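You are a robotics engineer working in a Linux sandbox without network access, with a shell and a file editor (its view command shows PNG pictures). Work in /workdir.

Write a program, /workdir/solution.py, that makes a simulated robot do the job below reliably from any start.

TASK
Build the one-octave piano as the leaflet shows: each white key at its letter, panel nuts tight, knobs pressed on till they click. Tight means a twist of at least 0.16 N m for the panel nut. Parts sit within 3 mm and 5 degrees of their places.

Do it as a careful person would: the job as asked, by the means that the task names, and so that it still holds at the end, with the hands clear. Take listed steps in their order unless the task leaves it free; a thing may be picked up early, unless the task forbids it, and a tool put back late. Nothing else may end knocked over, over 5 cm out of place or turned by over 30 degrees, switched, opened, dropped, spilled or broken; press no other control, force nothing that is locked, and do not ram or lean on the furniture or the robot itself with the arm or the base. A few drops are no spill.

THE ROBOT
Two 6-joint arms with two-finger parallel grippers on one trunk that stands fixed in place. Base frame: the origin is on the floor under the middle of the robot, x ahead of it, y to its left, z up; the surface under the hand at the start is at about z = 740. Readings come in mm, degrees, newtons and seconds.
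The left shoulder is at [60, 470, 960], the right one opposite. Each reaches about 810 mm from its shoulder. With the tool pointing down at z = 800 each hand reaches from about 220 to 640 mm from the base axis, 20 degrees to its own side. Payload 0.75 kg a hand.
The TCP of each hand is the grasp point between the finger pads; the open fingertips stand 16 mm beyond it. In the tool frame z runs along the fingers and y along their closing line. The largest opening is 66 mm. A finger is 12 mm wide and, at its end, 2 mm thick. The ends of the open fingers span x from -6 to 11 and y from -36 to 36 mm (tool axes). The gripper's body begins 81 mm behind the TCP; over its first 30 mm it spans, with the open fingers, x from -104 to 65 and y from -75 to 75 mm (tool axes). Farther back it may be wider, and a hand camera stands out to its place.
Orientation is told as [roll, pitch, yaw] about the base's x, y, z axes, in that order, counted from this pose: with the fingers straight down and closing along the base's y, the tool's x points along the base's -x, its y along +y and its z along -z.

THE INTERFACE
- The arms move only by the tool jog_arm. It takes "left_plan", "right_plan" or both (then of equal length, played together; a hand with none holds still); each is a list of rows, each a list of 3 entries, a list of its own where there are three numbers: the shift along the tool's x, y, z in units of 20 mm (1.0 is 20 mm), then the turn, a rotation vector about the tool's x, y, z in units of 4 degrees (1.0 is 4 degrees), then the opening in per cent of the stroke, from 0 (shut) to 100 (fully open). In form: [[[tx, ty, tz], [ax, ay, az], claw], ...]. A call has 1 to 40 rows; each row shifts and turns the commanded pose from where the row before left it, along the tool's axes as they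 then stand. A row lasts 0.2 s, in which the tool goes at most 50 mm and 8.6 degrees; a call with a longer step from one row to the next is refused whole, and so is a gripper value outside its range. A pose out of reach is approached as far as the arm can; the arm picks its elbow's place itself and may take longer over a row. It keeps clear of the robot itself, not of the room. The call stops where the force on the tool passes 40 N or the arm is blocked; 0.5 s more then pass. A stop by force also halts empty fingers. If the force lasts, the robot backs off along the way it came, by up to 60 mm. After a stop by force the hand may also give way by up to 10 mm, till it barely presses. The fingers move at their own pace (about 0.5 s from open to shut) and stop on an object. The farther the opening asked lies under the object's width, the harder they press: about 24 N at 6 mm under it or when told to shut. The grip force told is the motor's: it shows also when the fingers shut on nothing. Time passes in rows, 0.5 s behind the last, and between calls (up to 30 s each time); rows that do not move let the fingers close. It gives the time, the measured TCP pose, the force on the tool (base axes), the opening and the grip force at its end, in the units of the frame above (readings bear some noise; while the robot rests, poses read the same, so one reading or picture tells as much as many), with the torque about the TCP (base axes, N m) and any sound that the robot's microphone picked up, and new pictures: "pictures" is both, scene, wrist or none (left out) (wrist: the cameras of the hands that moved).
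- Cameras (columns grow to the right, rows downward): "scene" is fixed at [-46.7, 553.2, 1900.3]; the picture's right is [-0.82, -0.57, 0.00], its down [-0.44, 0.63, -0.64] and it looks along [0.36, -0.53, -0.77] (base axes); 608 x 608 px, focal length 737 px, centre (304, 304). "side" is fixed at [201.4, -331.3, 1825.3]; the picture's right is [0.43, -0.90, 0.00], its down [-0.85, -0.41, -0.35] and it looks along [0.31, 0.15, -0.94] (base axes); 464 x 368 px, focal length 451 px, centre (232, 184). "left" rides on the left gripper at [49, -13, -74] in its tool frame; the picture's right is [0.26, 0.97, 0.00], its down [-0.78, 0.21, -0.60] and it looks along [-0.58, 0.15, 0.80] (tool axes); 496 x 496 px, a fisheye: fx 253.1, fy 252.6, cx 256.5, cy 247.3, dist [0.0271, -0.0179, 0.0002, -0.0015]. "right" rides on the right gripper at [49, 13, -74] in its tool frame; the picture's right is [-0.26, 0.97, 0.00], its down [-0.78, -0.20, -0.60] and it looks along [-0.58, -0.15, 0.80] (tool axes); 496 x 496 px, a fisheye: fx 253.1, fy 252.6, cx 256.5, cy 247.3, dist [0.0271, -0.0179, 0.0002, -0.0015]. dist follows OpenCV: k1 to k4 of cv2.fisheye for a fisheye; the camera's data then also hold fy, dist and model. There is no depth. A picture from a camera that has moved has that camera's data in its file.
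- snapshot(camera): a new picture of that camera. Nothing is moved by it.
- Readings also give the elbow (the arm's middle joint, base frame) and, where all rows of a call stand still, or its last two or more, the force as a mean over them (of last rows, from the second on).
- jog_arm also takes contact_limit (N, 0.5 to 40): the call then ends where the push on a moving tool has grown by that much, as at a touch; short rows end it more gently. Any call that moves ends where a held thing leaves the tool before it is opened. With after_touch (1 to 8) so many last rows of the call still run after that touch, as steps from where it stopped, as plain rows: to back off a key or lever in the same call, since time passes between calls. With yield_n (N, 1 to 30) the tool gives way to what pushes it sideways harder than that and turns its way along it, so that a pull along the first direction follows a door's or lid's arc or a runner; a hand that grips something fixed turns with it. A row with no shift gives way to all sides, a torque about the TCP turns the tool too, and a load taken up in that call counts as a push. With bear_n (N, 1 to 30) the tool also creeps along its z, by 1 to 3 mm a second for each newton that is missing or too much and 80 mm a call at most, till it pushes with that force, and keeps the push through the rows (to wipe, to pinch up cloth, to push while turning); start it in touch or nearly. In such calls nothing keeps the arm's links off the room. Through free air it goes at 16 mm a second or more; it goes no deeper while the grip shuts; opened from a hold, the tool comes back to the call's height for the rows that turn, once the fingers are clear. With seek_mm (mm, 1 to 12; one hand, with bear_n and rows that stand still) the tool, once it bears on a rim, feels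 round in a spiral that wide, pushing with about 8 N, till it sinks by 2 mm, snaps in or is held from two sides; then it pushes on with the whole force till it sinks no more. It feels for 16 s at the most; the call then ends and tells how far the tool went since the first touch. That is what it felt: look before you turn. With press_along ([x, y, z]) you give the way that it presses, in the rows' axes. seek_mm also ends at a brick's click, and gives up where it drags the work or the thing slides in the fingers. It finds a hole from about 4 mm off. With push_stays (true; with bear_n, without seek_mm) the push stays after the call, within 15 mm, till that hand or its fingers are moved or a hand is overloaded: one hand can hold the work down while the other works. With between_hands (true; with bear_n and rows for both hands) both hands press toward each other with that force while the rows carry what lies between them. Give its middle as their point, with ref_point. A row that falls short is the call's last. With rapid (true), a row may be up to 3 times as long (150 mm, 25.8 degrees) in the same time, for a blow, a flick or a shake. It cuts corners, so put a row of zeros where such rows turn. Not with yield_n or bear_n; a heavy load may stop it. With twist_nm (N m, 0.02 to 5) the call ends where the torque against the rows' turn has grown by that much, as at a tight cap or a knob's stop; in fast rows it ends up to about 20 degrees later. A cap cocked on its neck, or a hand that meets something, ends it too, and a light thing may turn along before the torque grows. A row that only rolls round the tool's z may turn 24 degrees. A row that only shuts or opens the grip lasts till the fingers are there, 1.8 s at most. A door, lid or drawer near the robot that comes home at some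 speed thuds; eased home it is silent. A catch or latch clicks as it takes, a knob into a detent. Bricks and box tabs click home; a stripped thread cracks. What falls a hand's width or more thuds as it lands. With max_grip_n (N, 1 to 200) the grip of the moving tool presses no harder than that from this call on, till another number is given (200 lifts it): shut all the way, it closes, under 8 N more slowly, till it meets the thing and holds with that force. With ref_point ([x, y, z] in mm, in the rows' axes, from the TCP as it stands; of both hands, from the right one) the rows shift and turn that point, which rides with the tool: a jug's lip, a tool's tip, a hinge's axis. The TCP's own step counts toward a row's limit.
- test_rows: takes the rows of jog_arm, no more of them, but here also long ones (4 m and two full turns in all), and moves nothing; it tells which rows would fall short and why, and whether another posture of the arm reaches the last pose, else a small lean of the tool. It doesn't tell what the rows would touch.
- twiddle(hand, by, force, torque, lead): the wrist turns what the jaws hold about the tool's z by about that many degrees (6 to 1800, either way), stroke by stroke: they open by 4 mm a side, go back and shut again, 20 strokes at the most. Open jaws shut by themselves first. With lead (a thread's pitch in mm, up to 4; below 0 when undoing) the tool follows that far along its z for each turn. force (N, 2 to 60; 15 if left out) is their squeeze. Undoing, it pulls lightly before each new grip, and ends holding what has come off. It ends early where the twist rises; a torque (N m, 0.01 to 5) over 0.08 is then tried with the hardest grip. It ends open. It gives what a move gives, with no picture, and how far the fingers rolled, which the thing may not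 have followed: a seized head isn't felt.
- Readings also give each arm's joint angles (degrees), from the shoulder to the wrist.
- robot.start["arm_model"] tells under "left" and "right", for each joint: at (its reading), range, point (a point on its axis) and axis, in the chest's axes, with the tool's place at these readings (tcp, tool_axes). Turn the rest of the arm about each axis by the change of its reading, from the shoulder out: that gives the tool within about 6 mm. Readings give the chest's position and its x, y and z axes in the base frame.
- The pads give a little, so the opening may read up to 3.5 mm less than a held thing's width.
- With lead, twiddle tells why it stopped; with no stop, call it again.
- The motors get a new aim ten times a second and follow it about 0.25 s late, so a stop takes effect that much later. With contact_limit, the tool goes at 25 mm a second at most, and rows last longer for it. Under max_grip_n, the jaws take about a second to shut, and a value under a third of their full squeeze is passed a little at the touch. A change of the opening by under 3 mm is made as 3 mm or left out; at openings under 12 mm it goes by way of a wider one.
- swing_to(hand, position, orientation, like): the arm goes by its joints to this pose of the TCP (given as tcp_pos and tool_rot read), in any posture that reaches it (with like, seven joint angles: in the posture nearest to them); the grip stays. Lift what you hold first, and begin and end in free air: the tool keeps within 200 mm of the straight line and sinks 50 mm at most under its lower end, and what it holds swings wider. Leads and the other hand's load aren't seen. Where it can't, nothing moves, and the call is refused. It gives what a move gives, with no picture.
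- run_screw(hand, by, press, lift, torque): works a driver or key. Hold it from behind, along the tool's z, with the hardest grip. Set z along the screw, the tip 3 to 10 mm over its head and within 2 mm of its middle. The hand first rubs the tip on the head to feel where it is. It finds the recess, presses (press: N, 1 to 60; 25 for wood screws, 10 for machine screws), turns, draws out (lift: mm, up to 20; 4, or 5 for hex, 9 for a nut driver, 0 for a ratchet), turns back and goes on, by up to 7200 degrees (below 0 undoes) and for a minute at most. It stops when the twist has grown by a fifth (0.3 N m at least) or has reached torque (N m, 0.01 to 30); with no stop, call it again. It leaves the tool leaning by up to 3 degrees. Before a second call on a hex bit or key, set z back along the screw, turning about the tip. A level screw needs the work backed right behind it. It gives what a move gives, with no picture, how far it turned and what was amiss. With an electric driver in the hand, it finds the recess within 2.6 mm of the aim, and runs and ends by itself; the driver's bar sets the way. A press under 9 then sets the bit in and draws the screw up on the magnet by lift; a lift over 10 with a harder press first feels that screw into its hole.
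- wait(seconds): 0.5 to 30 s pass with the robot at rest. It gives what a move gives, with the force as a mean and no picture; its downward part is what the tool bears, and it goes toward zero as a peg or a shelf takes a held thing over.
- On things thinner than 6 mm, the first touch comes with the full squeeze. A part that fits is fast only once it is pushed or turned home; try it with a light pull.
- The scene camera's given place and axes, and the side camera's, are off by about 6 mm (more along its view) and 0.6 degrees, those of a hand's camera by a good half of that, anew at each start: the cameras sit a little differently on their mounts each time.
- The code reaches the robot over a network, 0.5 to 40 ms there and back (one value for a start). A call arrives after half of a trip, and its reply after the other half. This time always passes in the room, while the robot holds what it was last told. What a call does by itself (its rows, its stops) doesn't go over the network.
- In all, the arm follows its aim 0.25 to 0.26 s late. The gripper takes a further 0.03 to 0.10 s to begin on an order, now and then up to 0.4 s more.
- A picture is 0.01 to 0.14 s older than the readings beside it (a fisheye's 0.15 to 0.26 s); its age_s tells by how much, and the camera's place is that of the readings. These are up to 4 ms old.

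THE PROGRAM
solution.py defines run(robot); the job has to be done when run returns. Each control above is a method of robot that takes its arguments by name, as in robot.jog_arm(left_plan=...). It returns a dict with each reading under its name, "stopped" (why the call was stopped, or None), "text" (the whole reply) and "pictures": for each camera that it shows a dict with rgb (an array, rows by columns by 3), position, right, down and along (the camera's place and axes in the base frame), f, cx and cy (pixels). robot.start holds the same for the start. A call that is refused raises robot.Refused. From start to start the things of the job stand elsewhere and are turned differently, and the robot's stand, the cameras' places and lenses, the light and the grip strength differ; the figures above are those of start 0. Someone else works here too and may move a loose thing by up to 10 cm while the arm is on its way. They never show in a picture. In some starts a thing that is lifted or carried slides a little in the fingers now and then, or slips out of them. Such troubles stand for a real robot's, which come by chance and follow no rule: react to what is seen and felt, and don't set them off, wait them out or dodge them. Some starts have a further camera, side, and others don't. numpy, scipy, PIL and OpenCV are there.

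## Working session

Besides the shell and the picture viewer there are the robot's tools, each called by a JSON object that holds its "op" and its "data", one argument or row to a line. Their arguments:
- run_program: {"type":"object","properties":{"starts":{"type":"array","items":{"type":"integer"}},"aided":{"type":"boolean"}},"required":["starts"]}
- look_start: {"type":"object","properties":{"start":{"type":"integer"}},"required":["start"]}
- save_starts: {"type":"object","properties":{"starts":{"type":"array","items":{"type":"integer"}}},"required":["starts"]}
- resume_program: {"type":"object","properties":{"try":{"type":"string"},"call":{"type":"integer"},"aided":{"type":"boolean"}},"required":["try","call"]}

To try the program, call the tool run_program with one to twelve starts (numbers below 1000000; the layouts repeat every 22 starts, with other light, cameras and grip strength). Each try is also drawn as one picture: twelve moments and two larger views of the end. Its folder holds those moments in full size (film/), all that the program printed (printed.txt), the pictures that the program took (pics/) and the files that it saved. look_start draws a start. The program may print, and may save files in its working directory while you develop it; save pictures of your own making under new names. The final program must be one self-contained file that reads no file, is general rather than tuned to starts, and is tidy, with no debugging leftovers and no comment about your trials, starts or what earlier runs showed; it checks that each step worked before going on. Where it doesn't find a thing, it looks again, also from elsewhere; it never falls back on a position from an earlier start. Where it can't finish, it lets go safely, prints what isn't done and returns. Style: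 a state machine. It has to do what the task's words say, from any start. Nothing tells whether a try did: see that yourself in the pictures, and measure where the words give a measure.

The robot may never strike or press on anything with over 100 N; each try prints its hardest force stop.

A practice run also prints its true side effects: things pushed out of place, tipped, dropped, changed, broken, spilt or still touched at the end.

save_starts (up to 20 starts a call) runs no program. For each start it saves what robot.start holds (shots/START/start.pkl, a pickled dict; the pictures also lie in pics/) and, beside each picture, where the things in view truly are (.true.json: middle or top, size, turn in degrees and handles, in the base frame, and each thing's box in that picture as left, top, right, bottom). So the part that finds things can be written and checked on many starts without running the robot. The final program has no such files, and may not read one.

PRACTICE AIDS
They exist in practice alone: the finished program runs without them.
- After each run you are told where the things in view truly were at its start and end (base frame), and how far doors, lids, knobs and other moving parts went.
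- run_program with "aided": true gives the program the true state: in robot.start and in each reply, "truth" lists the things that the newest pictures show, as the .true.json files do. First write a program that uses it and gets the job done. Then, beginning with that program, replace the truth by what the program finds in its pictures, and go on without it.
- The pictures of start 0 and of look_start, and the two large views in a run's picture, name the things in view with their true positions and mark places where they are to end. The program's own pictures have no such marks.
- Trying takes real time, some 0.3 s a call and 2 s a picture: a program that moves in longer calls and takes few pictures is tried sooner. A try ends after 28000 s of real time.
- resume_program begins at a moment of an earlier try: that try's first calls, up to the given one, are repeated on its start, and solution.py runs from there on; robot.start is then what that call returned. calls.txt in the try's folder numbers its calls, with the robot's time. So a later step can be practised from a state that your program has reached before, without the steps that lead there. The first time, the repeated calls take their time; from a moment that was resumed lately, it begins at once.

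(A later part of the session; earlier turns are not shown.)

```bash
cd /workdir; cat lib/60_plan.py
```

```text
# ---------------------------------------------------------------- grips, ways and free room

JOINT_MARGIN = np.array([5, 1.2, 5, 5, 4, 5])
EASY_REACH, TRUNK_X = 572.0, 252.0
HOVER, RELEASE, ELBOW_ROOM, SWAY, TUG_STEPS = 42.0, 4.0, 40.0, 0.08, 12
FALLEN, KEY_ROLLS, ROUND_ROLLS = 30.0, (0, 8, 15, 90, 135, 142, 180), (0, 10, 20, 90, 98, 106, 180)
Grip = namedtuple('Grip', 'tool held width span cost final')
Leg = namedtuple('Leg', 'side grip opening spot')
Tug = namedtuple('Tug', 'grip opening poses')


def pinches(x, y, z, headings, width, cost, final=True, leans=range(-30, 46, 5)):
    """Grips with the fingertips at one place of a part, the camera toward each heading, at every lean toward it."""
    found = []
    for heading, lean in itertools.product(headings, leans):
        tool = shift(x, y, z + 5 * abs(math.sin(math.radians(lean)))) @ turn(2, heading) @ turn(1, lean) @ turn(0, 180) @ shift(*-TIP)
        found.append(Grip(tool, tool, width, width, cost + (lean / 16) ** 2, final and abs(lean) < 26))
    return found


@functools.cache
def grips(part):
    found = []
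    if part.kind == 'white':
        x, width = float(part.shape.boxes[-5, 0].mean()), float(np.ptp(part.shape.boxes[-5, 0]))
        for y, z, heading in itertools.product((-12, 3, 16, 27), (3, 7), (-90, 90)):
            found += pinches(x, y, z, [heading], width, ((y - 10) / 16) ** 2 + z / 4 + 2 * (heading > 0))
        found += pinches(0, -45, 3, (-90, 90), 22.6, 5, False) + pinches(x, 50, 3, (-90, 90), width, 3, False)
        found += pinches(tail_x(part), 44.7, 14.5, (0, 180), 13, 3.5)
    elif part.kind == 'black':
        for y, heading in itertools.product((-25, -12, 0), (-90, 90)):
            found += pinches(0, y, 14.5, [heading], 10.7, ((y - 8) / 16) ** 2 + 1.5 * (heading > 0))
        for y in (-30, 8, 32):
            found += pinches(0, y, 3, (-90, 90), 11.7, ((y - 8) / 20) ** 2, False)
        found += pinches(0, 24.7, 14.5, (0, 180), 13, 4, False)
    elif part.kind == 'board':
        for x in (-45, -30, -15, 0, 15, 30, 45):
            found += pinches(x, 8.9, 3, (0, 180), 12.4, (x / 22) ** 2)
    elif part.kind == 'panel':
        for x in (-25, 0, 25):
            found += pinches(x, 0, 1.2, (0, 180), 58, (x / 20) ** 2)
    elif part.kind == 'case':
        leans = (-20, -10, 0, 10, 20)
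        for side in (-1, 1):
            for x in (25, 75):
                found += pinches(side * x, -79.9, 13.2, (0, 180), 4.2, 1, leans=leans) + pinches(side * x, 79, 38, (0, 180), 6, 1, leans=(-5, 0, 5))
            for y, z in ((-68, 15), (-25, 15), (33, 37), (70, 37)):
                found += pinches(side * 107.5, y, z, (-90, 90), 21, 0, leans=leans)
            found += pinches(side * STUD_X, STUD_Y, 57.5, (0, 90, 180, 270), 5, 5, leans=(0,))
    else:
        found = pinches(0, 0, 4, range(0, 360, 30), 2 * float(part.shape.hi[0]), 0, False)
        found = [g._replace(final=True, tool=g.tool @ shift(TIP[0]), held=g.held @ shift(TIP[0])) if g.cost == 0 else g for g in found]
    return found


@functools.cache
def turning_grips(part):
    """Grips that shut along a part's y axis, at every slant: leaning the hand then rolls the part."""
    if part.shape.round:
        slants = [shift(*part.shape.middle) @ turn(1, lean) @ turn(2, heading) @ turn(0, 180) @ shift(z=3.5) @ shift(*-TIP)
                  for lean in range(0, 181, 4) for heading in (0, 180)]
        return [Grip(turn(2, spin) @ T, T, *[2 * float(part.shape.hi[0])] * 2, 0, False) for T in slants for spin in range(0, 360, 30)]
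    x, y = part.shape.boxes[-1, :2].mean(1)
    return [g._replace(cost=0) for g in pinches(x, y, 14.5, (0, 180), 13, 0, False, range(-57, 58, 3))]


@functools.cache
def fallen_grips(part):
    """Grips across a key, nut or knob that lies on its side or back."""
    found, shape = [], part.shape
    for roll, y in itertools.product((90, 180, 270), [0] if shape.round else (-40, -25, -8, 12, 27)):
        boxes = np.c_[shape.lo, shape.hi][None] if shape.round else shape.boxes[np.abs(shape.boxes[:, 1] - y).sum(1) < np.ptp(shape.boxes[:, 1], axis=1) + 8]
        (x0, _, z0), (x1, _, z1) = np.sort(apply(turn(1, roll), [boxes[:, :, 0].min(0), boxes[:, :, 1].max(0)]), 0)
        found += [g._replace(tool=turn(1, -roll) @ g.tool, held=turn(1, -roll) @ g.held)
                  for g in pinches((x0 + x1) / 2, y, max(z0 + 3, (z0 + z1) / 2 - 4.5), (-90, 90), round(x1 - x0, 1), 1 + (y / 25) ** 2, False)]
    return found


def grips_on(thing):
    fallen = thing.tumbled and thing.part not in (BOARD, PANEL)
    return grips(thing.part) + (fallen_grips(thing.part) + turning_grips(thing.part) if fallen else [])


def lying(shape, roll):
    """The pose in which a shape, rolled about its y axis, touches the plane z = 0."""
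    return raised(turn(1, roll), -apply(turn(1, roll), shape.edges[:, :3])[:, 2].min())


def way_out(tool, up=NORMALS[5]):
    """The direction along the pads that comes nearest to up."""
    way = up - (up @ tool[:3, 1]) * tool[:3, 1]
    return way / (norm(way) + 1e-9)


def backed(tool, distance):
    return shift(*distance * way_out(tool)) @ tool


def skewed(grip, yaw, roll, up):
    """A grip that comes in askew, for the sake of reach; the part swings into line as the fingers shut."""
    tip, a, b, out = apply(grip.tool, TIP), math.radians(abs(yaw)), math.radians(abs(roll)), way_out(grip.tool, up)
    span = round(grip.width / math.cos(a) + 22 * math.tan(a) + 16 * b)
    swing = twist(np.r_[0, 0, 0, yaw * out]) @ twist(np.r_[0, 0, 0, roll * np.cross(grip.tool[:3, 1], out)])
    tool = shift(*tip + (span / 2 + 5) * b * out) @ swing @ shift(*-tip) @ grip.tool
    return grip._replace(tool=tool, span=span, cost=grip.cost + (yaw / 11) ** 2 + (roll / 5) ** 2)


@functools.cache
def hand_points(gap, sway=0.0):
    """Points on the skin of the fingers, the camera, the gripper's body and the wrist; sway widens the fingers toward their roots."""
    points = [(x, side * (gap / 2 + y), 16 - back) for back in (0, 3, 6, 9, 13, 18, 25, 35, 46) for side in (-1, 1)
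              for x in np.linspace(-1.3 - (0.36 + sway) * back, 8.7 + (0.21 + sway) * back, 5) for y in (0, 1.8 + (0.42 + sway) * back)]
    wide = 27 + 61 * sway
    points += itertools.product((-wide, 0, wide), (-gap / 2 - wide, -gap / 2, gap / 2, gap / 2 + wide), (-45,))
    points += itertools.product((35, 65), (-30, 0, 30), (-66,))
    points += itertools.product(np.linspace(-104, 65, 7), np.linspace(-75, 75, 7), (-81,))
    points += itertools.product((-104, 65), (-75, 75), (-111,))
    points += itertools.product((-60, 60), (-60, 60), (-HAND - 30,))
    return np.array(points)


def gap_between(thing, solids):
    return clearance(apply(thing.pose, skin(thing.shape))[None], solids, ELBOW_ROOM)[0]


class Planner:
    """Chooses grips, ways and places that the arms reach and that touch nothing."""

    def __init__(self, world):
        self.world, self.sway = world, SWAY

    def clearance(self, X, without=(), up_to=20.0):
        return clearance(X, self.world.obstacles(without), up_to)

    def strain(self, side, tools):
        """A cost for nearing the trunk or the ends of the joints at these poses and above them; infinite beyond."""
        q = self.world.hands[side].readings_for(np.stack([tools, raised(tools, HOVER)]))
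        room = (np.minimum(q - JOINT_LOW, JOINT_HIGH - q) / JOINT_MARGIN - 1).min((0, 2))
        room = np.minimum(room, (tools[:, 0, 3] - HAND * tools[:, 0, 2] - TRUNK_X) / 12)
        return np.where(room > 0, 3 * np.exp(-np.abs(room) / 1.8), np.inf)

    def rate(self, side, choices, pose, play, without=()):
        """The cost of having each grip, opened by play, on a part at this pose, or one grip at each pose; infinite where it cannot be."""
        tools = pose @ np.array([g.tool for g in choices])
        cost = self.strain(side, tools)
        k = np.flatnonzero(np.isfinite(cost))
        if len(k):
            points = np.array([hand_points(min(choices[i].span + play, Arm.FULL_GAP), self.sway * (play > RELEASE)) for i in k % len(choices)])
            X = spread_out(tools[k], points)
            room = np.minimum(self.clearance(X, without, 6.0), 1.5 * ((X[..., 2] - 0.06 * (TIP[2] - points[..., 2])).min(1) - TABLE_Z))
            cost[k] += np.where(room > 0.2, 1.5 * np.exp(-np.abs(room) / 1.5), np.inf)
        return cost

    def pick_costs(self, side, thing, choices, without=()):
        """The cost of each grip on a thing where it lies, and the opening to come down with."""
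        plays = np.array([12.0, 8.0, 5.0])
        costs = np.array([self.rate(side, choices, thing.pose, play, without) + (12 - play) / 4 for play in plays])
        return costs.min(0), np.array([g.span for g in choices]) + plays[costs.argmin(0)]

    def seat_costs(self, thing, choices, seat, drops=np.array([3.0, 0.0])):
        """The cost of each grip for fitting a part, and how high above its seat it has to be let go."""
        costs = np.array([self.rate('right', choices, raised(self.world.case.pose @ seat, drop), RELEASE, [thing]) + drop / 2 for drop in drops])
        return costs.min(0), drops[costs.argmin(0)]

    def fitting(self, thing, grip):
        """The seat of a held part, turned as suits wrist and camera if the part is round, and the height to let go at."""
        options, grip = [], grip._replace(tool=inv(thing.local), span=grip.width)
        for yaw in range(0, 360, 15) if thing.shape.round else [0]:
            seat = thing.part.seat @ turn(2, yaw)
            cost, drop = self.seat_costs(thing, [grip], seat, np.array([4.5, 3.0, 1.5, 0.0]))
            hand = self.world.hands['right']
            roll = hand.readings_for(self.world.case.pose @ seat @ grip.tool)[5]
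            cost += (roll / 110) ** 4 + max(roll, 0) / 40 * (thing.part.kind == 'nut') + norm((seat @ grip.tool @ hand.mount)[:2, 3]) / 30
            options.append((cost[0], seat, drop[0]))
        return min(options, key=first)[1:]

    def turning_grip(self, nut):
        """The grip on a nut that leaves the wrist the most room to turn it."""
        finals = [g for g in grips(nut.part) if g.final]
        return min(finals, key=lambda g: abs(self.world.hands['right'].readings_for(nut.pose @ g.tool)[5] + 110))

    def handiest(self, part):
        """The thing to serve as this part: of loose ones that are alike, a tumbled one or else the easiest to take."""
        def trouble(thing):
            choices = grips(thing.part)
            return min((self.pick_costs(side, thing, choices)[0] + [g.cost + 8 * (side == 'left' or not g.final) for g in choices]).min()
                       for side in SHOULDER)

        thing = self.world.thing(part)
        alike = [t for t in self.world.loose() if t.part.kind == part.kind]
        if part.kind in ('black', 'nut') and thing.parent is None and alike:
            best = min(alike, key=lambda t: (not t.tumbled, trouble(t)))
            thing.part, best.part = best.part, part
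        return self.world.thing(part)

    def leg(self, thing):
        """The next move of a part: straight to its seat, or to a spot on the table from where it can go there."""
        if tilt_of(thing.pose) > FALLEN:
            return self.righting(thing)
        finals = [g for g in grips(thing.part) if g.final]
        at_seat = self.seat_costs(thing, finals, thing.part.seat)[0] + [g.cost for g in finals]
        if thing.shape.round:
            at_seat[:] = at_seat.min()
        if not np.isfinite(at_seat).any():
            return None
        costs, openings = self.pick_costs('right', thing, finals)
        k = np.argmin(costs + at_seat)
        direct = Leg('right', finals[k], openings[k], None) if np.isfinite(costs[k] + at_seat[k]) else None
        if costs[k] + at_seat[k] < at_seat.min() + 6:
            return direct
        cost, ferry = self.ferry(thing, self.picks(thing), finals, at_seat)
        return ferry if cost + 3 < costs[k] + at_seat[k] else direct

    def aside(self, thing, picks, reserved=()):
        """A leg that ends on the table, away from the reserved shapes; None if there is none."""
        finals = [g for g in grips(thing.part) if g.final]
        return self.ferry(thing, picks, finals, np.array([g.cost for g in finals]), reserved)[1]

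    def righting(self, thing):
        """A leg that turns a fallen part as far toward upright as the room for the hand allows; None if there is none."""
        part, picks = thing.part, self.picks(thing, 300)
        for roll in [0] if part in (BOARD, PANEL) else ROUND_ROLLS if part.shape.round else KEY_ROLLS:
            options = []
            for sign in {roll / (roll or 1), -roll / (roll or 1)}:
                lay, rest = lying(part.shape, sign * roll), lying(part.shape, sign * 90 * min(roll // 60, 1))
                usable = sorted(((cost + (tilt_of(lay @ grip.held @ DOWN) / 20) ** 2, side, grip, opening) for cost, side, grip, opening in picks
                                 if apply(lay @ grip.held, hand_points(grip.width + 10))[:, 2].min() > 0.3), key=first)[:12]
                if not usable:
                    continue
                spots, crowded = self.spots(thing, (), lay)
                onward = [g for g in grips(part) if g.final and g.cost < 3] if roll < 60 else turning_grips(part)
                onward = sorted(onward, key=lambda g: max(tilt_of(T @ g.tool @ DOWN) for T in (rest, np.eye(4))))[:4]
                after = np.min([self.rate('right', [g], spots @ inv(lay) @ rest, 10, [thing]) for g in onward], 0).clip(0, 25) + crowded
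                for cost, side, grip, opening in usable:
                    total = cost + self.rate(side, [grip._replace(tool=grip.held, span=grip.width)], spots, 10, [thing]) + after
                    total += norm(spots[:, :2, 3] - thing.pose[:2, 3]) / 100 + norm(spots[:, :3, 1] - thing.pose[:3, 1])
                    options += [(total[i], Leg(side, grip, opening, spots[i])) for i in np.argsort(total)[:1] if np.isfinite(total[i])]
            if options:
                return min(options, key=first)[1]
        return None

    def spots(self, thing, reserved, lay=np.eye(4)):
        """Free places on the table, with a cost for a near neighbour."""
        yaws = [0] if thing.shape.round and not thing.tumbled else range(0, 360, 20)
        poses = np.array([on_table(x, y, yaw) for x in range(290, 620, 25) for y in range(-500, 260, 25) for yaw in yaws]) @ lay
        X = spread_out(poses, thing.shape.edges[::8, :3])
        fit = (X[:, :, 0].min(1) > self.world.front) & (clearance(X, reserved, ELBOW_ROOM + 1) > ELBOW_ROOM)
        room = self.clearance(X[fit], [thing], 25.0)
        return poses[fit][room > 9], (25 - room[room > 9]) / 8

    def ferry(self, thing, picks, finals, at_seat, reserved=()):
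        """The cheapest way, by one of these picks, to a spot where a final grip can be had: its cost and its leg."""
        spots, crowded = self.spots(thing, reserved)
        after = np.array([self.strain('right', spots @ finals[k].tool) + at_seat[k] for k in np.argsort(at_seat)[:12]]).min(0)
        after = np.where(np.isfinite(after), after, 30 + norm(spots[:, :2, 3] - SHOULDER['right'][:2]) / 20) + crowded
        after += norm(spots[:, :2, 3] - thing.pose[:2, 3]) / 300
        options = []
        for cost, side, grip, opening in picks:
            total = cost / 2 + self.strain(side, spots @ grip.held) + after
            options += [(total[i], Leg(side, grip, opening, spots[i])) for i in np.argsort(total)[:10]]
        best = np.inf, None
        for cost, leg in sorted(options, key=first)[:40]:
            cost += self.rate(leg.side, [leg.grip._replace(tool=leg.grip.held, span=leg.grip.width)], leg.spot, 10, [thing])[0]
            best = min(best, (cost, leg), key=first)
        return best

    def picks(self, thing, count=10):
        """The best ways for either hand to take a thing, skewed ones only if need be: cost, side, grip and opening."""
        options, plain, up = [], grips_on(thing), thing.pose[2, :3]
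        for skews in ([], [(yaw, 0) for yaw in (-30, -15, 15, 30)], list(itertools.product((-30, -15, 0, 15, 30), (-15, 15)))):
            choices = [skewed(g, *skew, up) for skew in skews for g in plain
                       if not g.final and thing.part.kind in ('white', 'black') and g.tool[:3, 2] @ up < -0.5]
            choices = choices if skews else plain
            for side in SHOULDER if choices else ():
                costs, openings = self.pick_costs(side, thing, choices)
                costs += [g.cost + thing.tumbled * 10 * (1 + g.held[:3, 2] @ up) for g in choices]
                options += [(costs[k], side, choices[k], openings[k]) for k in np.argsort(costs)[:count] if np.isfinite(costs[k])]
            if any(option[0] < 14 for option in options):
                break
        return options

    def stretch(self, case_poses, parts):
        """How far the farthest of these seats lies from the right shoulder."""
        seats = spread_out(case_poses, np.array([part.seat[:3, 3] for part in parts]))
        return norm(seats[..., :2] - self.world.hands['right'].stand[:2, 3] - SHOULDER['right'][:2]).max(1)

    def tugs(self, without=()):
        """All ways to slide the case by one of its walls, each with its cost."""
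        case, choices = self.world.case, grips(CASE)
        costs, openings = self.pick_costs('right', case, choices, without)
        costs += [g.cost for g in choices]
        places = {tuple(apply(choices[k].tool, TIP)[:2].round()): k for k in np.argsort(-costs) if np.isfinite(costs[k])}
        rim, inside = np.vstack([CASE.shape.edges[::3, :3] * (1, 1, 0) + (0, 0, z) for z in (1, 18)]), [*self.world.family(case), *without]
        rim = rim[(np.abs(rim[:, :2]) > CASE.shape.hi[:2] - 1).any(1)]
        margin = min(9.0, self.clearance(apply(case.pose, rim)[None], inside)[0] - 0.5)
        for (place, k), heading in itertools.product(places.items(), range(0, 360, 15)):
            poses = self.slide(case.pose, np.array(place), heading)
            turned = np.abs([yaw_of(inv(self.world.case_at_first) @ T) for T in poses])
            free = (self.clearance(spread_out(poses, rim), inside, 10.0) > margin) & np.isfinite(self.strain('right', poses @ choices[k].tool))
            for n in np.flatnonzero(np.logical_and.accumulate(free & (turned < 22)))[2:]:
                yield 0.6 * n + 0.3 * turned[n] + 2 * costs[k], Tug(choices[k], openings[k], poses[:n + 1])

    def pull(self, parts, without=()):
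        """The best tug for bringing these seats nearer; None if there is no room."""
        def far(pose):
            return max(self.stretch(pose[None], parts)[0], EASY_REACH)

        options = sorted(((cost + far(tug.poses[-1]), tug) for cost, tug in self.tugs(without)), key=first)
        return next((tug for cost, tug in options[:120] if cost < far(self.world.case.pose) - 6 and (without or self.leaves_room(tug))), None)

    def make_room(self, thing):
        """A short tug after which a thing that lies close to the case can be taken; None if there is none."""
        options = sorted((o for o in self.tugs() if gap_between(thing, [(CASE.shape, o[1].poses[-1])]) > 30), key=first)
        return next((tug for _, tug in options[:120] if self.can_take(thing, tug.poses[-1]) and self.leaves_room(tug)), None)

    def can_take(self, thing, case_pose):
        """True if a hand could get at a thing, were the case at this pose."""
        case, before = self.world.case, self.world.case.local
        case.local = case_pose
        costs = [self.rate(side, grips_on(thing), thing.pose, 10).min() for side in SHOULDER]
        case.local = before
        return np.isfinite(costs).any()

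    def leaves_room(self, tug):
        """True if a tug, even one that goes a little too far, leaves the parts next to the case to be taken."""
        ends = [poses[-1] @ inv(poses[-2]) @ poses[-1] for poses in (tug.poses, tug.poses[:TUG_STEPS])]
        return all(self.can_take(t, T) or not self.can_take(t, self.world.case.pose)
                   for t, T in itertools.product(self.world.loose(), ends) if gap_between(t, [(CASE.shape, T)]) < ELBOW_ROOM)

    def clearing(self, thing, parts):
        """A part that keeps the hands from this thing, or the case from the arm, and a leg that takes it away; None if there is none."""
        movable = [t for t in self.world.loose() if t.part is not PANEL]
        if self.picks(thing):
            tug = self.pull(parts, movable)
            reserved = [(CASE.shape, T) for T in tug.poses[::-3]] if tug else []
        else:
            reserved, movable = [(thing.shape, thing.pose)], [t for t in movable if t is not thing]
        for other in sorted(movable, key=lambda t: gap_between(t, reserved)):
            leg = self.aside(other, self.picks(other), reserved) if gap_between(other, reserved) < 0.7 * ELBOW_ROOM else None
            if leg:
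                return other, leg
        return None

    @staticmethod
    def slide(pose, place, heading, step=6.0, gyration=150.0):
        """The poses of the case while one place of it is pulled along a straight line."""
        poses, way = [], step * turn(2, heading)[:3, 0]
        for _ in range(28):
            v = way @ pose[:3, :3]
            angle = math.degrees((place[0] * v[1] - place[1] * v[0]) / (gyration ** 2 + place @ place))
            pose = shift(*way) @ pose @ shift(*place) @ turn(2, angle) @ shift(*-place)
            poses.append(pose)
        return np.array(poses)

    def within_reach(self, side, tool):
        """The pose, drawn toward the shoulder if the arm is too short for it."""
        inward = np.r_[(SHOULDER[side] - tool[:3, 3])[:2], 0]
        poses = np.array([shift(*(d * inward / norm(inward))) @ tool for d in range(0, 400, 2)])
        return poses[np.argmax(self.world.hands[side].readings_for(poses)[:, 2] > JOINT_LOW[2] + 1)]

    def hover(self, side, tool, gap):
        """A pose over a grip from which to look at it."""
        poses = np.array([self.within_reach(side, raised(tool, HOVER + more)) for more in range(0, 60, 8)])
        free = self.clearance(spread_out(poses, hand_points(gap)), [WALL, LEAFLET_STAND]) > 9
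        return poses[np.argmax(free) if free.any() else -1]

    def way(self, side, goal, gap, held=None):
        """Goals for going up, across at the lowest safe height, and down to a pose."""
        start, points = self.world.hands[side].pose, hand_points(gap)
        if held:
            points = np.vstack([points, apply(held.local, skin(held.shape))])
        lowest = [apply(T, points)[:, 2].min() - TABLE_Z for T in (start, goal)]
        for height in range(40, 150, 8):
            ends = [self.within_reach(side, raised(T, max(0, height - low))) for T, low in zip((start, goal), lowest)]
            X = spread_out(np.array([ends[0], *line(side, *ends, 10)]), points)
            if self.clearance(X[:, X[..., 2].min(0) < TABLE_Z + 90], [held, WALL, LEAFLET_STAND]).min() > 12 and X[..., 2].min() > TABLE_Z + 33:
                break
        return [*ends, goal]
```

```bash
cd /workdir; cat lib/70_job.py
```

```text
# ---------------------------------------------------------------- the job

State = enum.Enum('State', 'SURVEY CHOOSE FIND TRACK CLEAR PULL PICK SET_DOWN FIT SCREW TIGHTEN PRESS CHECK RECOVER FINISH')
PARK = dict(left=shift(300, 400, 950) @ DOWN, right=shift(330, -400, 950) @ DOWN)
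VIEWPOINTS = dict(right=((380, -170), (490, -200), (540, -340), (560, -480), (370, -480), (290, -340), (280, -150)),
                  left=((380, 70), (490, 110), (590, 210), (450, 250), (310, 230), (280, 60)))
ANCHORS = dict(right=(((550, -160), 10), ((550, -160), 50), ((450, -170), 0), ((560, -260), 30), ((500, -100), -30), ((380, -170), 0)),
               left=(((440, 20), -50), ((440, 20), -90), ((520, 100), -80), ((350, -20), -25), ((440, 20), -20), ((350, -20), -70)))
CIRCLINGS = (((-60, 0, 60), 120, 0.8), ((-90, 0, 90), 95, 1.15))
FINGERTIPS = TIP + [(-25, 0, 0), (25, 0, 0)]
NUDGED = np.array([0.7, 0.7, 0, 0, 0, 0.3])
HEAD_SWING = 0.9
SIDESTEPS = ((0, 0), (0, 0), (-0.6, 0.2), (0.6, 0.2), (0, -0.6), (0, 0.8), (-1.1, 0), (1.1, 0))
STROKE, THREAD_PITCH, THREAD_LENGTH, TIGHT = 130.0, 1.0, 6.5, 0.175


class Job:
    """The state machine.  Each state is a method that does one step, checks it and names the next state."""

    def __init__(self, robot):
        self.world = World({side: inverse(side, Arm.reading(robot.start, side)) for side in SHOULDER})
        self.arms = {side: Arm(robot, self.world, side) for side in SHOULDER}
        self.planner = Planner(self.world)
        self.todo, self.fast, self.state = list(LEAFLET), set(), State.SURVEY
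        self.arm = self.thing = self.leg = self.tug = self.seat = None
        self.count = Counter()

    def step(self):
        try:
            self.state = getattr(self, self.state.name.lower())()
        except Trouble as trouble:
            print(f'{self.todo[0].name if self.todo else "end"}: {trouble}')
            self.trace('TROUBLE', trouble)
            self.state = State.RECOVER

    # ---- helpers

    @property
    def held(self):
        return self.thing if self.thing is not None and self.arm is not None and self.thing.parent is self.arm.hand else None

    def spent(self, what, limit):
        """Count one more attempt for the present part; True if that is one too many."""
        self.count[what] += 1
        return self.count[what] > limit

    def use(self, side):
        """Take this arm into use, with the other one out of its way."""
        if self.arm is not None and self.arm.side != side:
            self.travel(PARK[self.arm.side])
        self.arm = self.arms[side]
        return self.arm

    def travel(self, goal, picture=False):
        arm = self.arm
        way = self.planner.way(arm.side, goal, arm.opening if self.held is None else arm.gap, self.held)
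        if not arm.aim_known or arm.rows_sent > 150:
            arm.move(way[0], step=10, free=False)
            arm.regain_aim()
        arm.move(*way, picture=picture)
        if not arm.aim_known:
            arm.regain_aim()
            arm.move(goal, picture=picture)
        if norm(arm.miss(goal)) > 15:
            raise Trouble(f'the {arm.side} hand did not get where it was sent')

    def look(self, focus=None):
        view = View(self.arm.picture())
        view.hide_hand(self.arm.hand.mount, self.arm.gap)
        if self.held:
            self.world.loosen(self.held, 0.1 * SLIDING, inv(self.held.local) @ shift(*TIP))
        self.world.look(self.arm.hand, view, focus)
        return Shot(view, self.arm.hand.camera)

    def viewpoint(self, side, place, yaw, height):
        return self.planner.within_reach(side, shift(max(place[0], TRUNK_X + 20), place[1], TABLE_Z + height) @ turn(2, yaw) @ DOWN)

    def look_from(self, side, place, yaw, height, focus=None):
        self.use(side).opening = Arm.FULL_GAP
        self.travel(self.viewpoint(side, place, yaw, height), picture=True)
        return self.look(focus)

    def look_at(self, thing, yaw, height):
        """Look at the place of a thing with the nearer hand."""
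        place = (thing.pose[:3, 3] - 0.4 * height * turn(2, yaw)[:3, 0])[:2]
        side = 'right' if thing.parent or norm(place - SHOULDER['right'][:2]) < max(640, norm(place - SHOULDER['left'][:2])) else 'left'
        return self.look_from(side, place, yaw, height, thing if thing.found else None)

    def look_over(self, thing, grip):
        """Look at a thing from above its grip; True if it is as planned."""
        arm, planned, part = self.arm, thing.pose, thing.part
        arm.opening = Arm.FULL_GAP
        self.travel(self.planner.hover(arm.side, planned @ grip.tool, arm.opening), picture=True)
        self.look(thing)
        if thing.parent is None and thing.agreement < 0.4 and not self.spent('doubt', 1):
            self.world.lose(thing)
        return thing.found and thing.part is part and norm(apply(thing.pose, skin(part.shape)) - apply(planned, skin(part.shape))).max() < 12

    def come_down(self, thing, grip, opening):
        """Put the open fingers round a thing and shut them."""
        arm, goal = self.arm, thing.pose @ grip.tool
        arm.opening, above = opening, arm.rocked(backed(goal, 25), -3)
        arm.move(frame(above[:3, :3], (*above[:2, 3], arm.pose[2, 3] - 4)), above, step=8)
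        for tolerance in (1.5, 2.2, 3.0):
            for notches, height in ((-2, 15), (-1, 6), (0, 0)):
                arm.step_to(arm.rocked(backed(goal, height), notches))
            self.trace('down', arm.miss(goal) @ goal[:3, :3])
            if norm(arm.miss(goal, FINGERTIPS)).max() < tolerance:
                return self.shut(grip)
            arm.move(above, step=8, free=False)
        raise Trouble(f'the fingers did not get down round the {thing.part.name}')

    def shut(self, grip):
        self.arm.set_opening(0)
        if not grip.width - 4.5 < self.arm.gap < grip.span + 2.5:
            raise Trouble(f'the fingers shut to {self.arm.gap:.1f} mm')

    def let_go(self, parent, play):
        """Open the fingers a little and leave the held part where it is."""
        self.world.attach(self.held, parent)
        self.arm.set_opening(self.leg.grip.width + play)
        self.arm.move(backed(self.arm.pose, 14), step=4, free=False)

    def over_seat(self, height):
        """The tool's pose that has the held part at this height over its seat, a white key's head swung clear of its neighbour."""
        thing, part = self.thing, self.thing.part
        swing = turn(2, HEAD_SWING * np.clip((height - 7) / 4, 0, 1) * (part.kind == 'white'))
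        pose = self.world.case.pose @ raised(self.seat, height) @ shift(*part.sockets[0]) @ swing @ shift(*-part.sockets[0])
        return self.arm.rocked(pose @ inv(thing.local), min(0, (part.meets.max() - height) / 5), apply(thing.local, part.sockets.mean(0)))

    def socket_offsets(self):
        """How far each socket of the part is from its place, in the case's axes."""
        part = self.thing.part
        return apply(inv(self.world.case.pose @ part.seat) @ self.thing.pose, part.sockets) - part.sockets

    def ease_down(self, start, end):
        """Lower the held part in small steps and look; True if its sockets have come along."""
        heights = np.linspace(start, end, int((start - end) / 1.6) + 2)[1:]
        for height in heights:
            self.arm.follow([self.over_seat(height)], picture=height == heights[-1], free=False)
            self.trace(height)
        self.look(self.thing)
        self.trace('sockets', self.socket_offsets().ravel())
        return (self.socket_offsets()[:, 2] < np.maximum(self.thing.part.meets - 2, end + 2)).all()

    def on_axis(self, height, sigma):
        """Note that the nut or knob is on its post, at about this height."""
        case = self.world.case
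        self.world.put(self.thing, case.pose @ raised(self.thing.part.seat, height), (0.2, 0.2, sigma, 0.3, 0.3, 0), case)

    def coaxial(self, height, roll):
        """The tool's pose that has the fingers' ends on the post's axis, this high over the seat, at this angle of the last joint."""
        tool = self.world.case.pose @ raised(self.thing.part.seat, height + TIP[2]) @ DOWN
        return tool @ turn(2, roll - self.arm.hand.readings_for(tool)[5])

    def take_nut(self, offset=np.eye(4)):
        """Shut the fingers on a nut that is on its stud."""
        nut, grip = self.thing, self.planner.turning_grip(self.thing)
        grip = grip._replace(tool=grip.tool @ offset)
        if not self.look_over(nut, grip):
            raise Trouble('it is not on its stud')
        self.come_down(nut, grip, grip.width + 10)

    def trace(self, *a):
        pass

    # ---- states

    def survey(self):
        """Learn where each camera sits and how each hand stands, and look over the table with both."""
        world = self.world
        for arm in self.arms.values():
            arm.regain_aim()
        self.arms['left'].move(PARK['left'])
        for side, places in VIEWPOINTS.items():
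            arm, pictures = self.use(side), []
            for place in places[::-1]:
                arm.move(self.viewpoint(side, place, 0, 190), step=30, picture=True)
                pictures.append(arm.picture())
            arm.hand.mount = calibrate_mount(pictures, forward(side, arm.hand.q), arm.gap)
            for place, yaw in ANCHORS[side]:
                self.look_from(side, place, yaw, 190)
                if arm.hand.anchored:
                    break
            else:
                return State.FINISH
            shots = [self.look_from(side, p, 0, 190) for p in (*np.add(place, np.outer((0.25, 0.6), np.subtract(places[0], place))), *places)]
            if side == 'right':
                world.find_wall(shots[4:])
        self.seek([CASE, *LEAFLET], [(-60, 150)])
        return State.CHOOSE

    def seek(self, parts, outlooks):
        """Look for these parts round where they were last seen, then all over the table; True once all are found."""
        def missing():
            return [t for t in map(self.world.thing, parts) if not t.found]

        for thing, outlook in itertools.product([t for t in missing() if t.local is not None], outlooks):
            if not thing.found:
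                self.look_at(thing, *outlook)
        sides = sorted(VIEWPOINTS, key=lambda side: side != self.arm.side)
        for outlook, side in itertools.product(outlooks, sides):
            for place in VIEWPOINTS[side]:
                if missing():
                    self.look_from(side, place, *outlook)
        return not missing()

    def find(self):
        """Search for the case or the next part."""
        if not self.thing.tumbled and self.seek([CASE, self.todo[0]], [(0, 140), (-60, 150), (60, 170)]):
            return State.CHOOSE
        self.thing = self.world.thing(self.todo[0])
        return State.TRACK if self.seek([CASE], [(0, 140)]) else State.FINISH

    def track(self):
        """Find a part that has fallen, however it lies: from three sides round each place, and from nearer where it seems to be."""
        thing, world = self.thing, self.world
        places = [on_table(x + 50, y, 0) for side in VIEWPOINTS for x, y in VIEWPOINTS[side]]
        if thing.found:
            return State.CHOOSE
        if thing.local is not None:
            places = [thing.pose, *sorted(places, key=lambda T: norm((T - thing.pose)[:2, 3]))]
        thing.tumbled = True
        for pose in places:
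            for yaws, height, least in CIRCLINGS:
                thing.local = pose
                score, pose = world.locate([self.look_at(thing, yaw, height) for yaw in yaws], thing)
                self.trace('located', score, None if pose is None else (pose[:3, 3], tilt_of(pose), yaw_of(pose)))
                if score < least:
                    break
                if least > 1 or (score > 1.5 and not thing.shape.round):
                    world.settle(self.arm.hand, thing, pose)
                    return State.CHOOSE
        return State.FINISH

    def choose(self):
        """Decide what the next part needs: a search, a nearer case or a pick."""
        if not self.todo or self.spent('choice', 25):
            return State.FINISH
        part, world = self.todo[0], self.world
        self.thing = self.planner.handiest(part)
        if not (world.case.found and self.thing.found):
            return State.FIND
        world.note_fixtures()
        self.planner.sway = SWAY * (1 + 0.6 * (self.count['recovery'] % 4))
        excess = self.planner.stretch(world.case.pose[None], self.todo if part is PANEL else [part])[0] - EASY_REACH
        excess = 0 if self.thing.parent is world.case or self.thing.tumbled else excess - 38 * (part is BOARD) + 6 * (part is PANEL)
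        self.tug = self.planner.pull(self.todo) if excess > 12 and not self.spent('pull', 8) else None
        if self.tug:
            return State.PULL
        self.leg = self.planner.leg(self.thing)
        return State.PICK if self.leg and excess < (12 if part is PANEL else 45) else State.CLEAR

    def clear(self):
        """Move away what keeps the hands from the next part, or the case from the arm."""
        if not self.spent('clearing', 6):
            clearing = self.planner.clearing(self.thing, self.todo)
            if clearing:
                self.thing, self.leg = clearing
                return State.PICK
            self.tug = None if self.leg else self.planner.make_room(self.thing)
            if self.tug:
                return State.PULL
        if self.leg:
            return State.PICK
        if self.spent('second look', 3):
            return State.FINISH
        self.look_at(self.thing, 60 * self.count['second look'] - 120, 110)
        return State.CHOOSE

    def pull(self):
        """Slide the case by one of its walls."""
        arm, case = self.use('right'), self.world.case
        grip, opening, poses = self.tug
        planned = case.pose
        if not self.look_over(case, grip):
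            return State.CHOOSE
        self.come_down(case, grip, opening)
        start, tip = case.pose, apply(arm.pose, TIP)
        arm.move(*[start @ inv(planned) @ T @ grip.tool for T in poses[:TUG_STEPS]], step=7, free=False)
        arm.follow([frame((start @ inv(planned) @ poses[:TUG_STEPS][-1] @ grip.tool)[:3, :3], arm.pose[:3, 3])], free=False)
        moved = (apply(arm.pose, TIP) - tip) * (1, 1, 0)
        arm.set_opening(opening)
        self.world.put(case, self.planner.slide(start, apply(grip.tool, TIP)[:2], yaw_of(frame(np.outer(moved, (1, 0, 0)))), norm(moved) / 28)[-1],
                       (5, 5, 0.05, 0.02, 0.02, 3))
        arm.move(raised(arm.pose, 20), step=6, free=False)
        self.look_from('right', case.pose[:2, 3] - (30, 20), 0, 130, case)
        return State.CHOOSE

    def pick(self):
        """Take the part."""
        arm, thing, grip = self.use(self.leg.side), self.thing, self.leg.grip
        if not self.look_over(thing, grip):
            return State.CHOOSE
        if self.leg.spot is None and not thing.recognised and not self.spent('reading', 3):
            self.look_from(arm.side, apply(thing.pose, (0, -30, 0))[:2], 40 * self.count['reading'] - 80, 80, thing)
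            return State.CHOOSE
        self.come_down(thing, grip, self.leg.opening)
        askew, thing.tumbled = grip.span != grip.width, tilt_of(thing.pose) > FALLEN
        seen = untwist(inv(arm.pose @ shift(*TIP)) @ thing.pose @ grip.tool @ shift(*TIP)) * (1, 0, 1, 0, 1, 0)
        self.world.put(thing, arm.pose @ shift(*TIP) @ twist(seen) @ shift(*-TIP) @ inv(grip.held), np.zeros(6), arm.hand)
        self.world.loosen(thing, GRIPPED * (5 if askew else 1), grip.held @ shift(*TIP))
        arm.move(raised(arm.pose, 10), step=4, free=False)
        return State.FIT if self.leg.spot is None else State.SET_DOWN

    def set_down(self):
        """Lay the held part on a free spot of the table."""
        arm, thing, spot = self.arm, self.thing, self.leg.spot
        self.travel(raised(spot, 32) @ inv(thing.local), picture=True)
        self.look(thing)
        for notches, height in ((-2.5, 20), (-1.5, 11), (-0.5, 4), (0, -0.5)):
            arm.step_to(arm.rocked(raised(spot, height) @ inv(thing.local), notches), free=height > 0)
        if thing.pose[2, 3] > spot[2, 3] + 6:
            raise Trouble('it did not get down to the table')
        self.let_go(None, 9)
        if thing.tumbled:
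            self.world.lose(thing)
            return State.TRACK
        self.world.put(thing, on_table(*thing.pose[:2, 3], yaw_of(thing.pose)), (1.5, 1.5, 0.05, 0.02, 0.02, 1.5))
        return State.CHOOSE

    def fit(self):
        """Line the held part up over its pins by sight and lower it onto them."""
        arm, thing, world = self.arm, self.thing, self.world
        part, meet = thing.part, thing.part.meets.max()
        seat = self.seat = self.planner.fitting(thing, self.leg.grip)[0]
        self.travel(self.over_seat(meet + 18), picture=True)
        planned = world.case.pose
        self.look(thing)
        arm.clicks = 0
        for sidestep in SIDESTEPS:
            if not world.case.found or norm(untwist(inv(planned) @ world.case.pose)) > 12:
                raise Trouble('the case is not where it was')
            if tilt_of(inv(self.leg.grip.held) @ inv(thing.local)) > (6 if thing.shape.round else 12):
                raise Trouble('it has slid in the fingers')
            self.seat = shift(*sidestep) @ seat
            for height in (12, 7, 2, -2):
                arm.step_to(self.over_seat(meet + height), picture=height == 7, free=height > 0)
                self.trace(meet + height)
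                if height == 7:
                    self.look(thing)
            world.loosen(world.case, NUDGED)
            if self.ease_down(meet - 2, meet - 5):
                if thing.shape.round:
                    return State.SCREW if part.kind == 'nut' else State.PRESS
                if self.ease_down(meet - 5, min(self.planner.fitting(thing, self.leg.grip)[1], meet - 6)):
                    self.let_go(world.case, RELEASE)
                    world.put(thing, world.case.pose @ part.seat, (0.6, 0.6, 0.6, 0.4, 0.6, 0.5), world.case)
                    return State.CHECK
            arm.move(self.over_seat(meet + 17), step=4, picture=True, free=False)
            world.loosen(world.case, NUDGED)
            self.look(thing)
        raise Trouble('it does not go onto its pins')

    def screw(self):
        """Run the nut down its stud by one stroke of the wrist, or till the twist rises."""
        arm, nut = self.arm, self.thing
        if self.spent('stroke', 30):
            return State.FINISH
        if not self.held:
            arm.roll_to(-STROKE, 22, picture=True)
            self.look(nut)
            goal = self.coaxial(self.socket_offsets()[0, 2] + 4, -STROKE)
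            self.trace('nut', self.socket_offsets()[0], 'miss', arm.miss(goal, (0, 0, 16)) @ goal[:3, :3])
            if norm(self.socket_offsets()[0, :2]) > 3:
                raise Trouble('it is not on its stud')
            if norm(arm.miss(goal, (0, 0, 16))) > 1.3:
                for notches, height in ((-2, 9), (-1, 5), (0, 0)):
                    arm.step_to(arm.rocked(raised(goal, height), notches), free=height > 0)
                self.trace('   centred', arm.miss(goal, (0, 0, 16)) @ goal[:3, :3])
            self.shut(self.leg.grip)
        height, start = self.socket_offsets()[0, 2], arm.hand.q[5]
        self.on_axis(height, 0.6)
        if height > THREAD_LENGTH - 1.2:
            arm.push(arm.pose, 7)
        runs = arm.roll_to(STROKE, 8, THREAD_PITCH, twist_nm=0.14)
        self.on_axis(max(0, height - THREAD_PITCH * (arm.hand.q[5] - start) / 360), 0.6)
        self.world.loosen(self.world.case, NUDGED)
        arm.push(arm.pose, 0)
        arm.set_opening(self.leg.grip.width + 10)
        return State.SCREW if runs else State.TIGHTEN

    def tighten(self):
        """Take the snug nut deep in the middle of the pads and turn it on in small steps, till the twist has twice read enough."""
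        arm, twists = self.arm, [0.0, 0.0]
        if self.spent('tightening', 6):
            return State.FINISH
        arm.move(raised(arm.pose, 14), step=7, free=False)
        self.take_nut(shift(-TIP[0], 0, 1.2))
        while len(twists) < 13 and sorted(twists)[-2] < 1.3 * TIGHT:
            arm.roll_to(arm.hand.q[5] + 2.5, 1)
            twists.append(arm.torque)
        self.trace('twists', np.array(twists), arm.gap, arm.reply['right_grip_force'])
        if np.mean(sorted(twists)[-2:]) > TIGHT:
            self.fast.add(self.thing.part)
        arm.set_opening(self.leg.grip.width + 10)
        self.world.loosen(self.world.case, NUDGED)
        return State.CHECK

    def press(self):
        """Push the knob down its shaft till it clicks: as it is held, or else with the fingertips on its top."""
        arm, knob = self.arm, self.thing
        height = self.socket_offsets()[0, 2]
        if not self.held:
            arm.opening = 0
            top = self.coaxial(height + knob.shape.hi[2], arm.hand.q[5]) @ shift(-TIP[0])
            self.travel(arm.rocked(raised(top, 22), -3))
            for notches, above in ((-2, 13), (-1, 5), (0, 0)):
                arm.step_to(arm.rocked(raised(top, above), notches), free=above > 0)
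        home = raised(arm.pose, -height)
        for force in range(6, 37, 3):
            if arm.clicks or arm.thrust > 34 or not arm.push(home, force):
                break
            self.trace('push', force, arm.reply['right_contact_force'], arm.miss(home))
        if arm.clicks:
            self.fast.add(knob.part)
        arm.push(arm.pose, 0)
        if self.held:
            self.let_go(self.world.case, 9)
        self.on_axis(0, 1.5)
        return State.CHECK

    def check(self):
        """See from above that the part is in its seat; go on with it if it is not, or not fast."""
        arm, thing, world = self.arm, self.thing, self.world
        part, hand = thing.part, arm.pose
        arm.move(raised(hand, 14), step=7, free=False)
        arm.opening = Arm.FULL_GAP
        if self.count['view']:
            self.look_at(thing, 50 * self.count['view'] - 100, 130)
        else:
            arm.move(self.planner.hover(arm.side, frame(hand[:3, :3], (thing.pose @ self.leg.grip.held)[:3, 3]), arm.opening), picture=True)
            world.loosen(world.case, NUDGED)
            self.look(thing)
        off, slack = self.socket_offsets(), 4.8 if part.kind == 'black' else 2.8
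        self.trace('seated', untwist(inv(part.seat) @ thing.local), '%.2f/%d' % (thing.agreement, thing.edges))
        if thing.agreement < 0.2:
            if not self.spent('view', 3):
                return State.CHECK
            world.lose(thing)
            return State.CHOOSE
        if thing.shape.round and norm(off[0, :2]) < 3 and off[0, 2] < part.meets[0] - 2:
            if part.kind == 'nut' and (part not in self.fast or off[0, 2] > 2):
                self.fast.discard(part)
                self.take_nut()
                world.attach(thing, arm.hand)
                return State.SCREW
            if part not in self.fast:
                return State.FINISH if self.spent('press', 3) else State.PRESS
        elif norm(off).max() > slack or tilt_of(thing.local) > 1.6 * slack:
            return State.CHOOSE
        elif part.kind == 'black':
            world.put(thing, world.case.pose @ part.seat, (0.4, 0.4, 0.2, 0.2, 0.3, 0.3), world.case)
        self.todo.pop(0)
        self.count.clear()
        return State.CHOOSE

    def recover(self):
        """Get the hand free and see what has become of the part."""
        arm, thing, world = self.arm, self.thing, self.world
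        if self.spent('recovery', 8):
            return State.FINISH
        world.loosen(world.case, 3 * NUDGED)
        if self.held and arm.gap < self.leg.grip.width - 4.5:
            world.lose(thing)
            thing.tumbled = True
        if not self.held:
            arm.set_opening(max(arm.opening, arm.gap + 5))
        arm.move(backed(arm.pose, 25), step=5, picture=True, free=False)
        self.look(self.held)
        if self.held:
            self.leg = self.leg if thing.tumbled else self.planner.aside(thing, [(0, *self.leg[:3])]) or self.leg._replace(spot=None)
            return State.FINISH if self.leg.spot is None else State.SET_DOWN
        if thing is not None and thing.tumbled:
            return State.TRACK
        return State.CHECK if thing is not None and thing.parent is world.case else State.CHOOSE

    def finish(self):
        """Put down what is still held, and take the hands away."""
        def put_down():
            if self.held and self.leg.spot is not None:
                self.set_down()

        def release():
            if self.held:
                self.let_go(None, 9)

        for action in (put_down, release, *(lambda side=side: (self.use(side), self.travel(PARK[side])) for side in sorted(PARK, key=lambda side: side != self.arm.side))):
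            try:
                action()
            except Trouble as trouble:
                print(trouble)
        print('Not done: ' + ', '.join(part.name for part in self.todo) if self.todo else 'The piano is built.')


def run(robot):
    job = Job(robot)
    while job.state:
        job.step()
```

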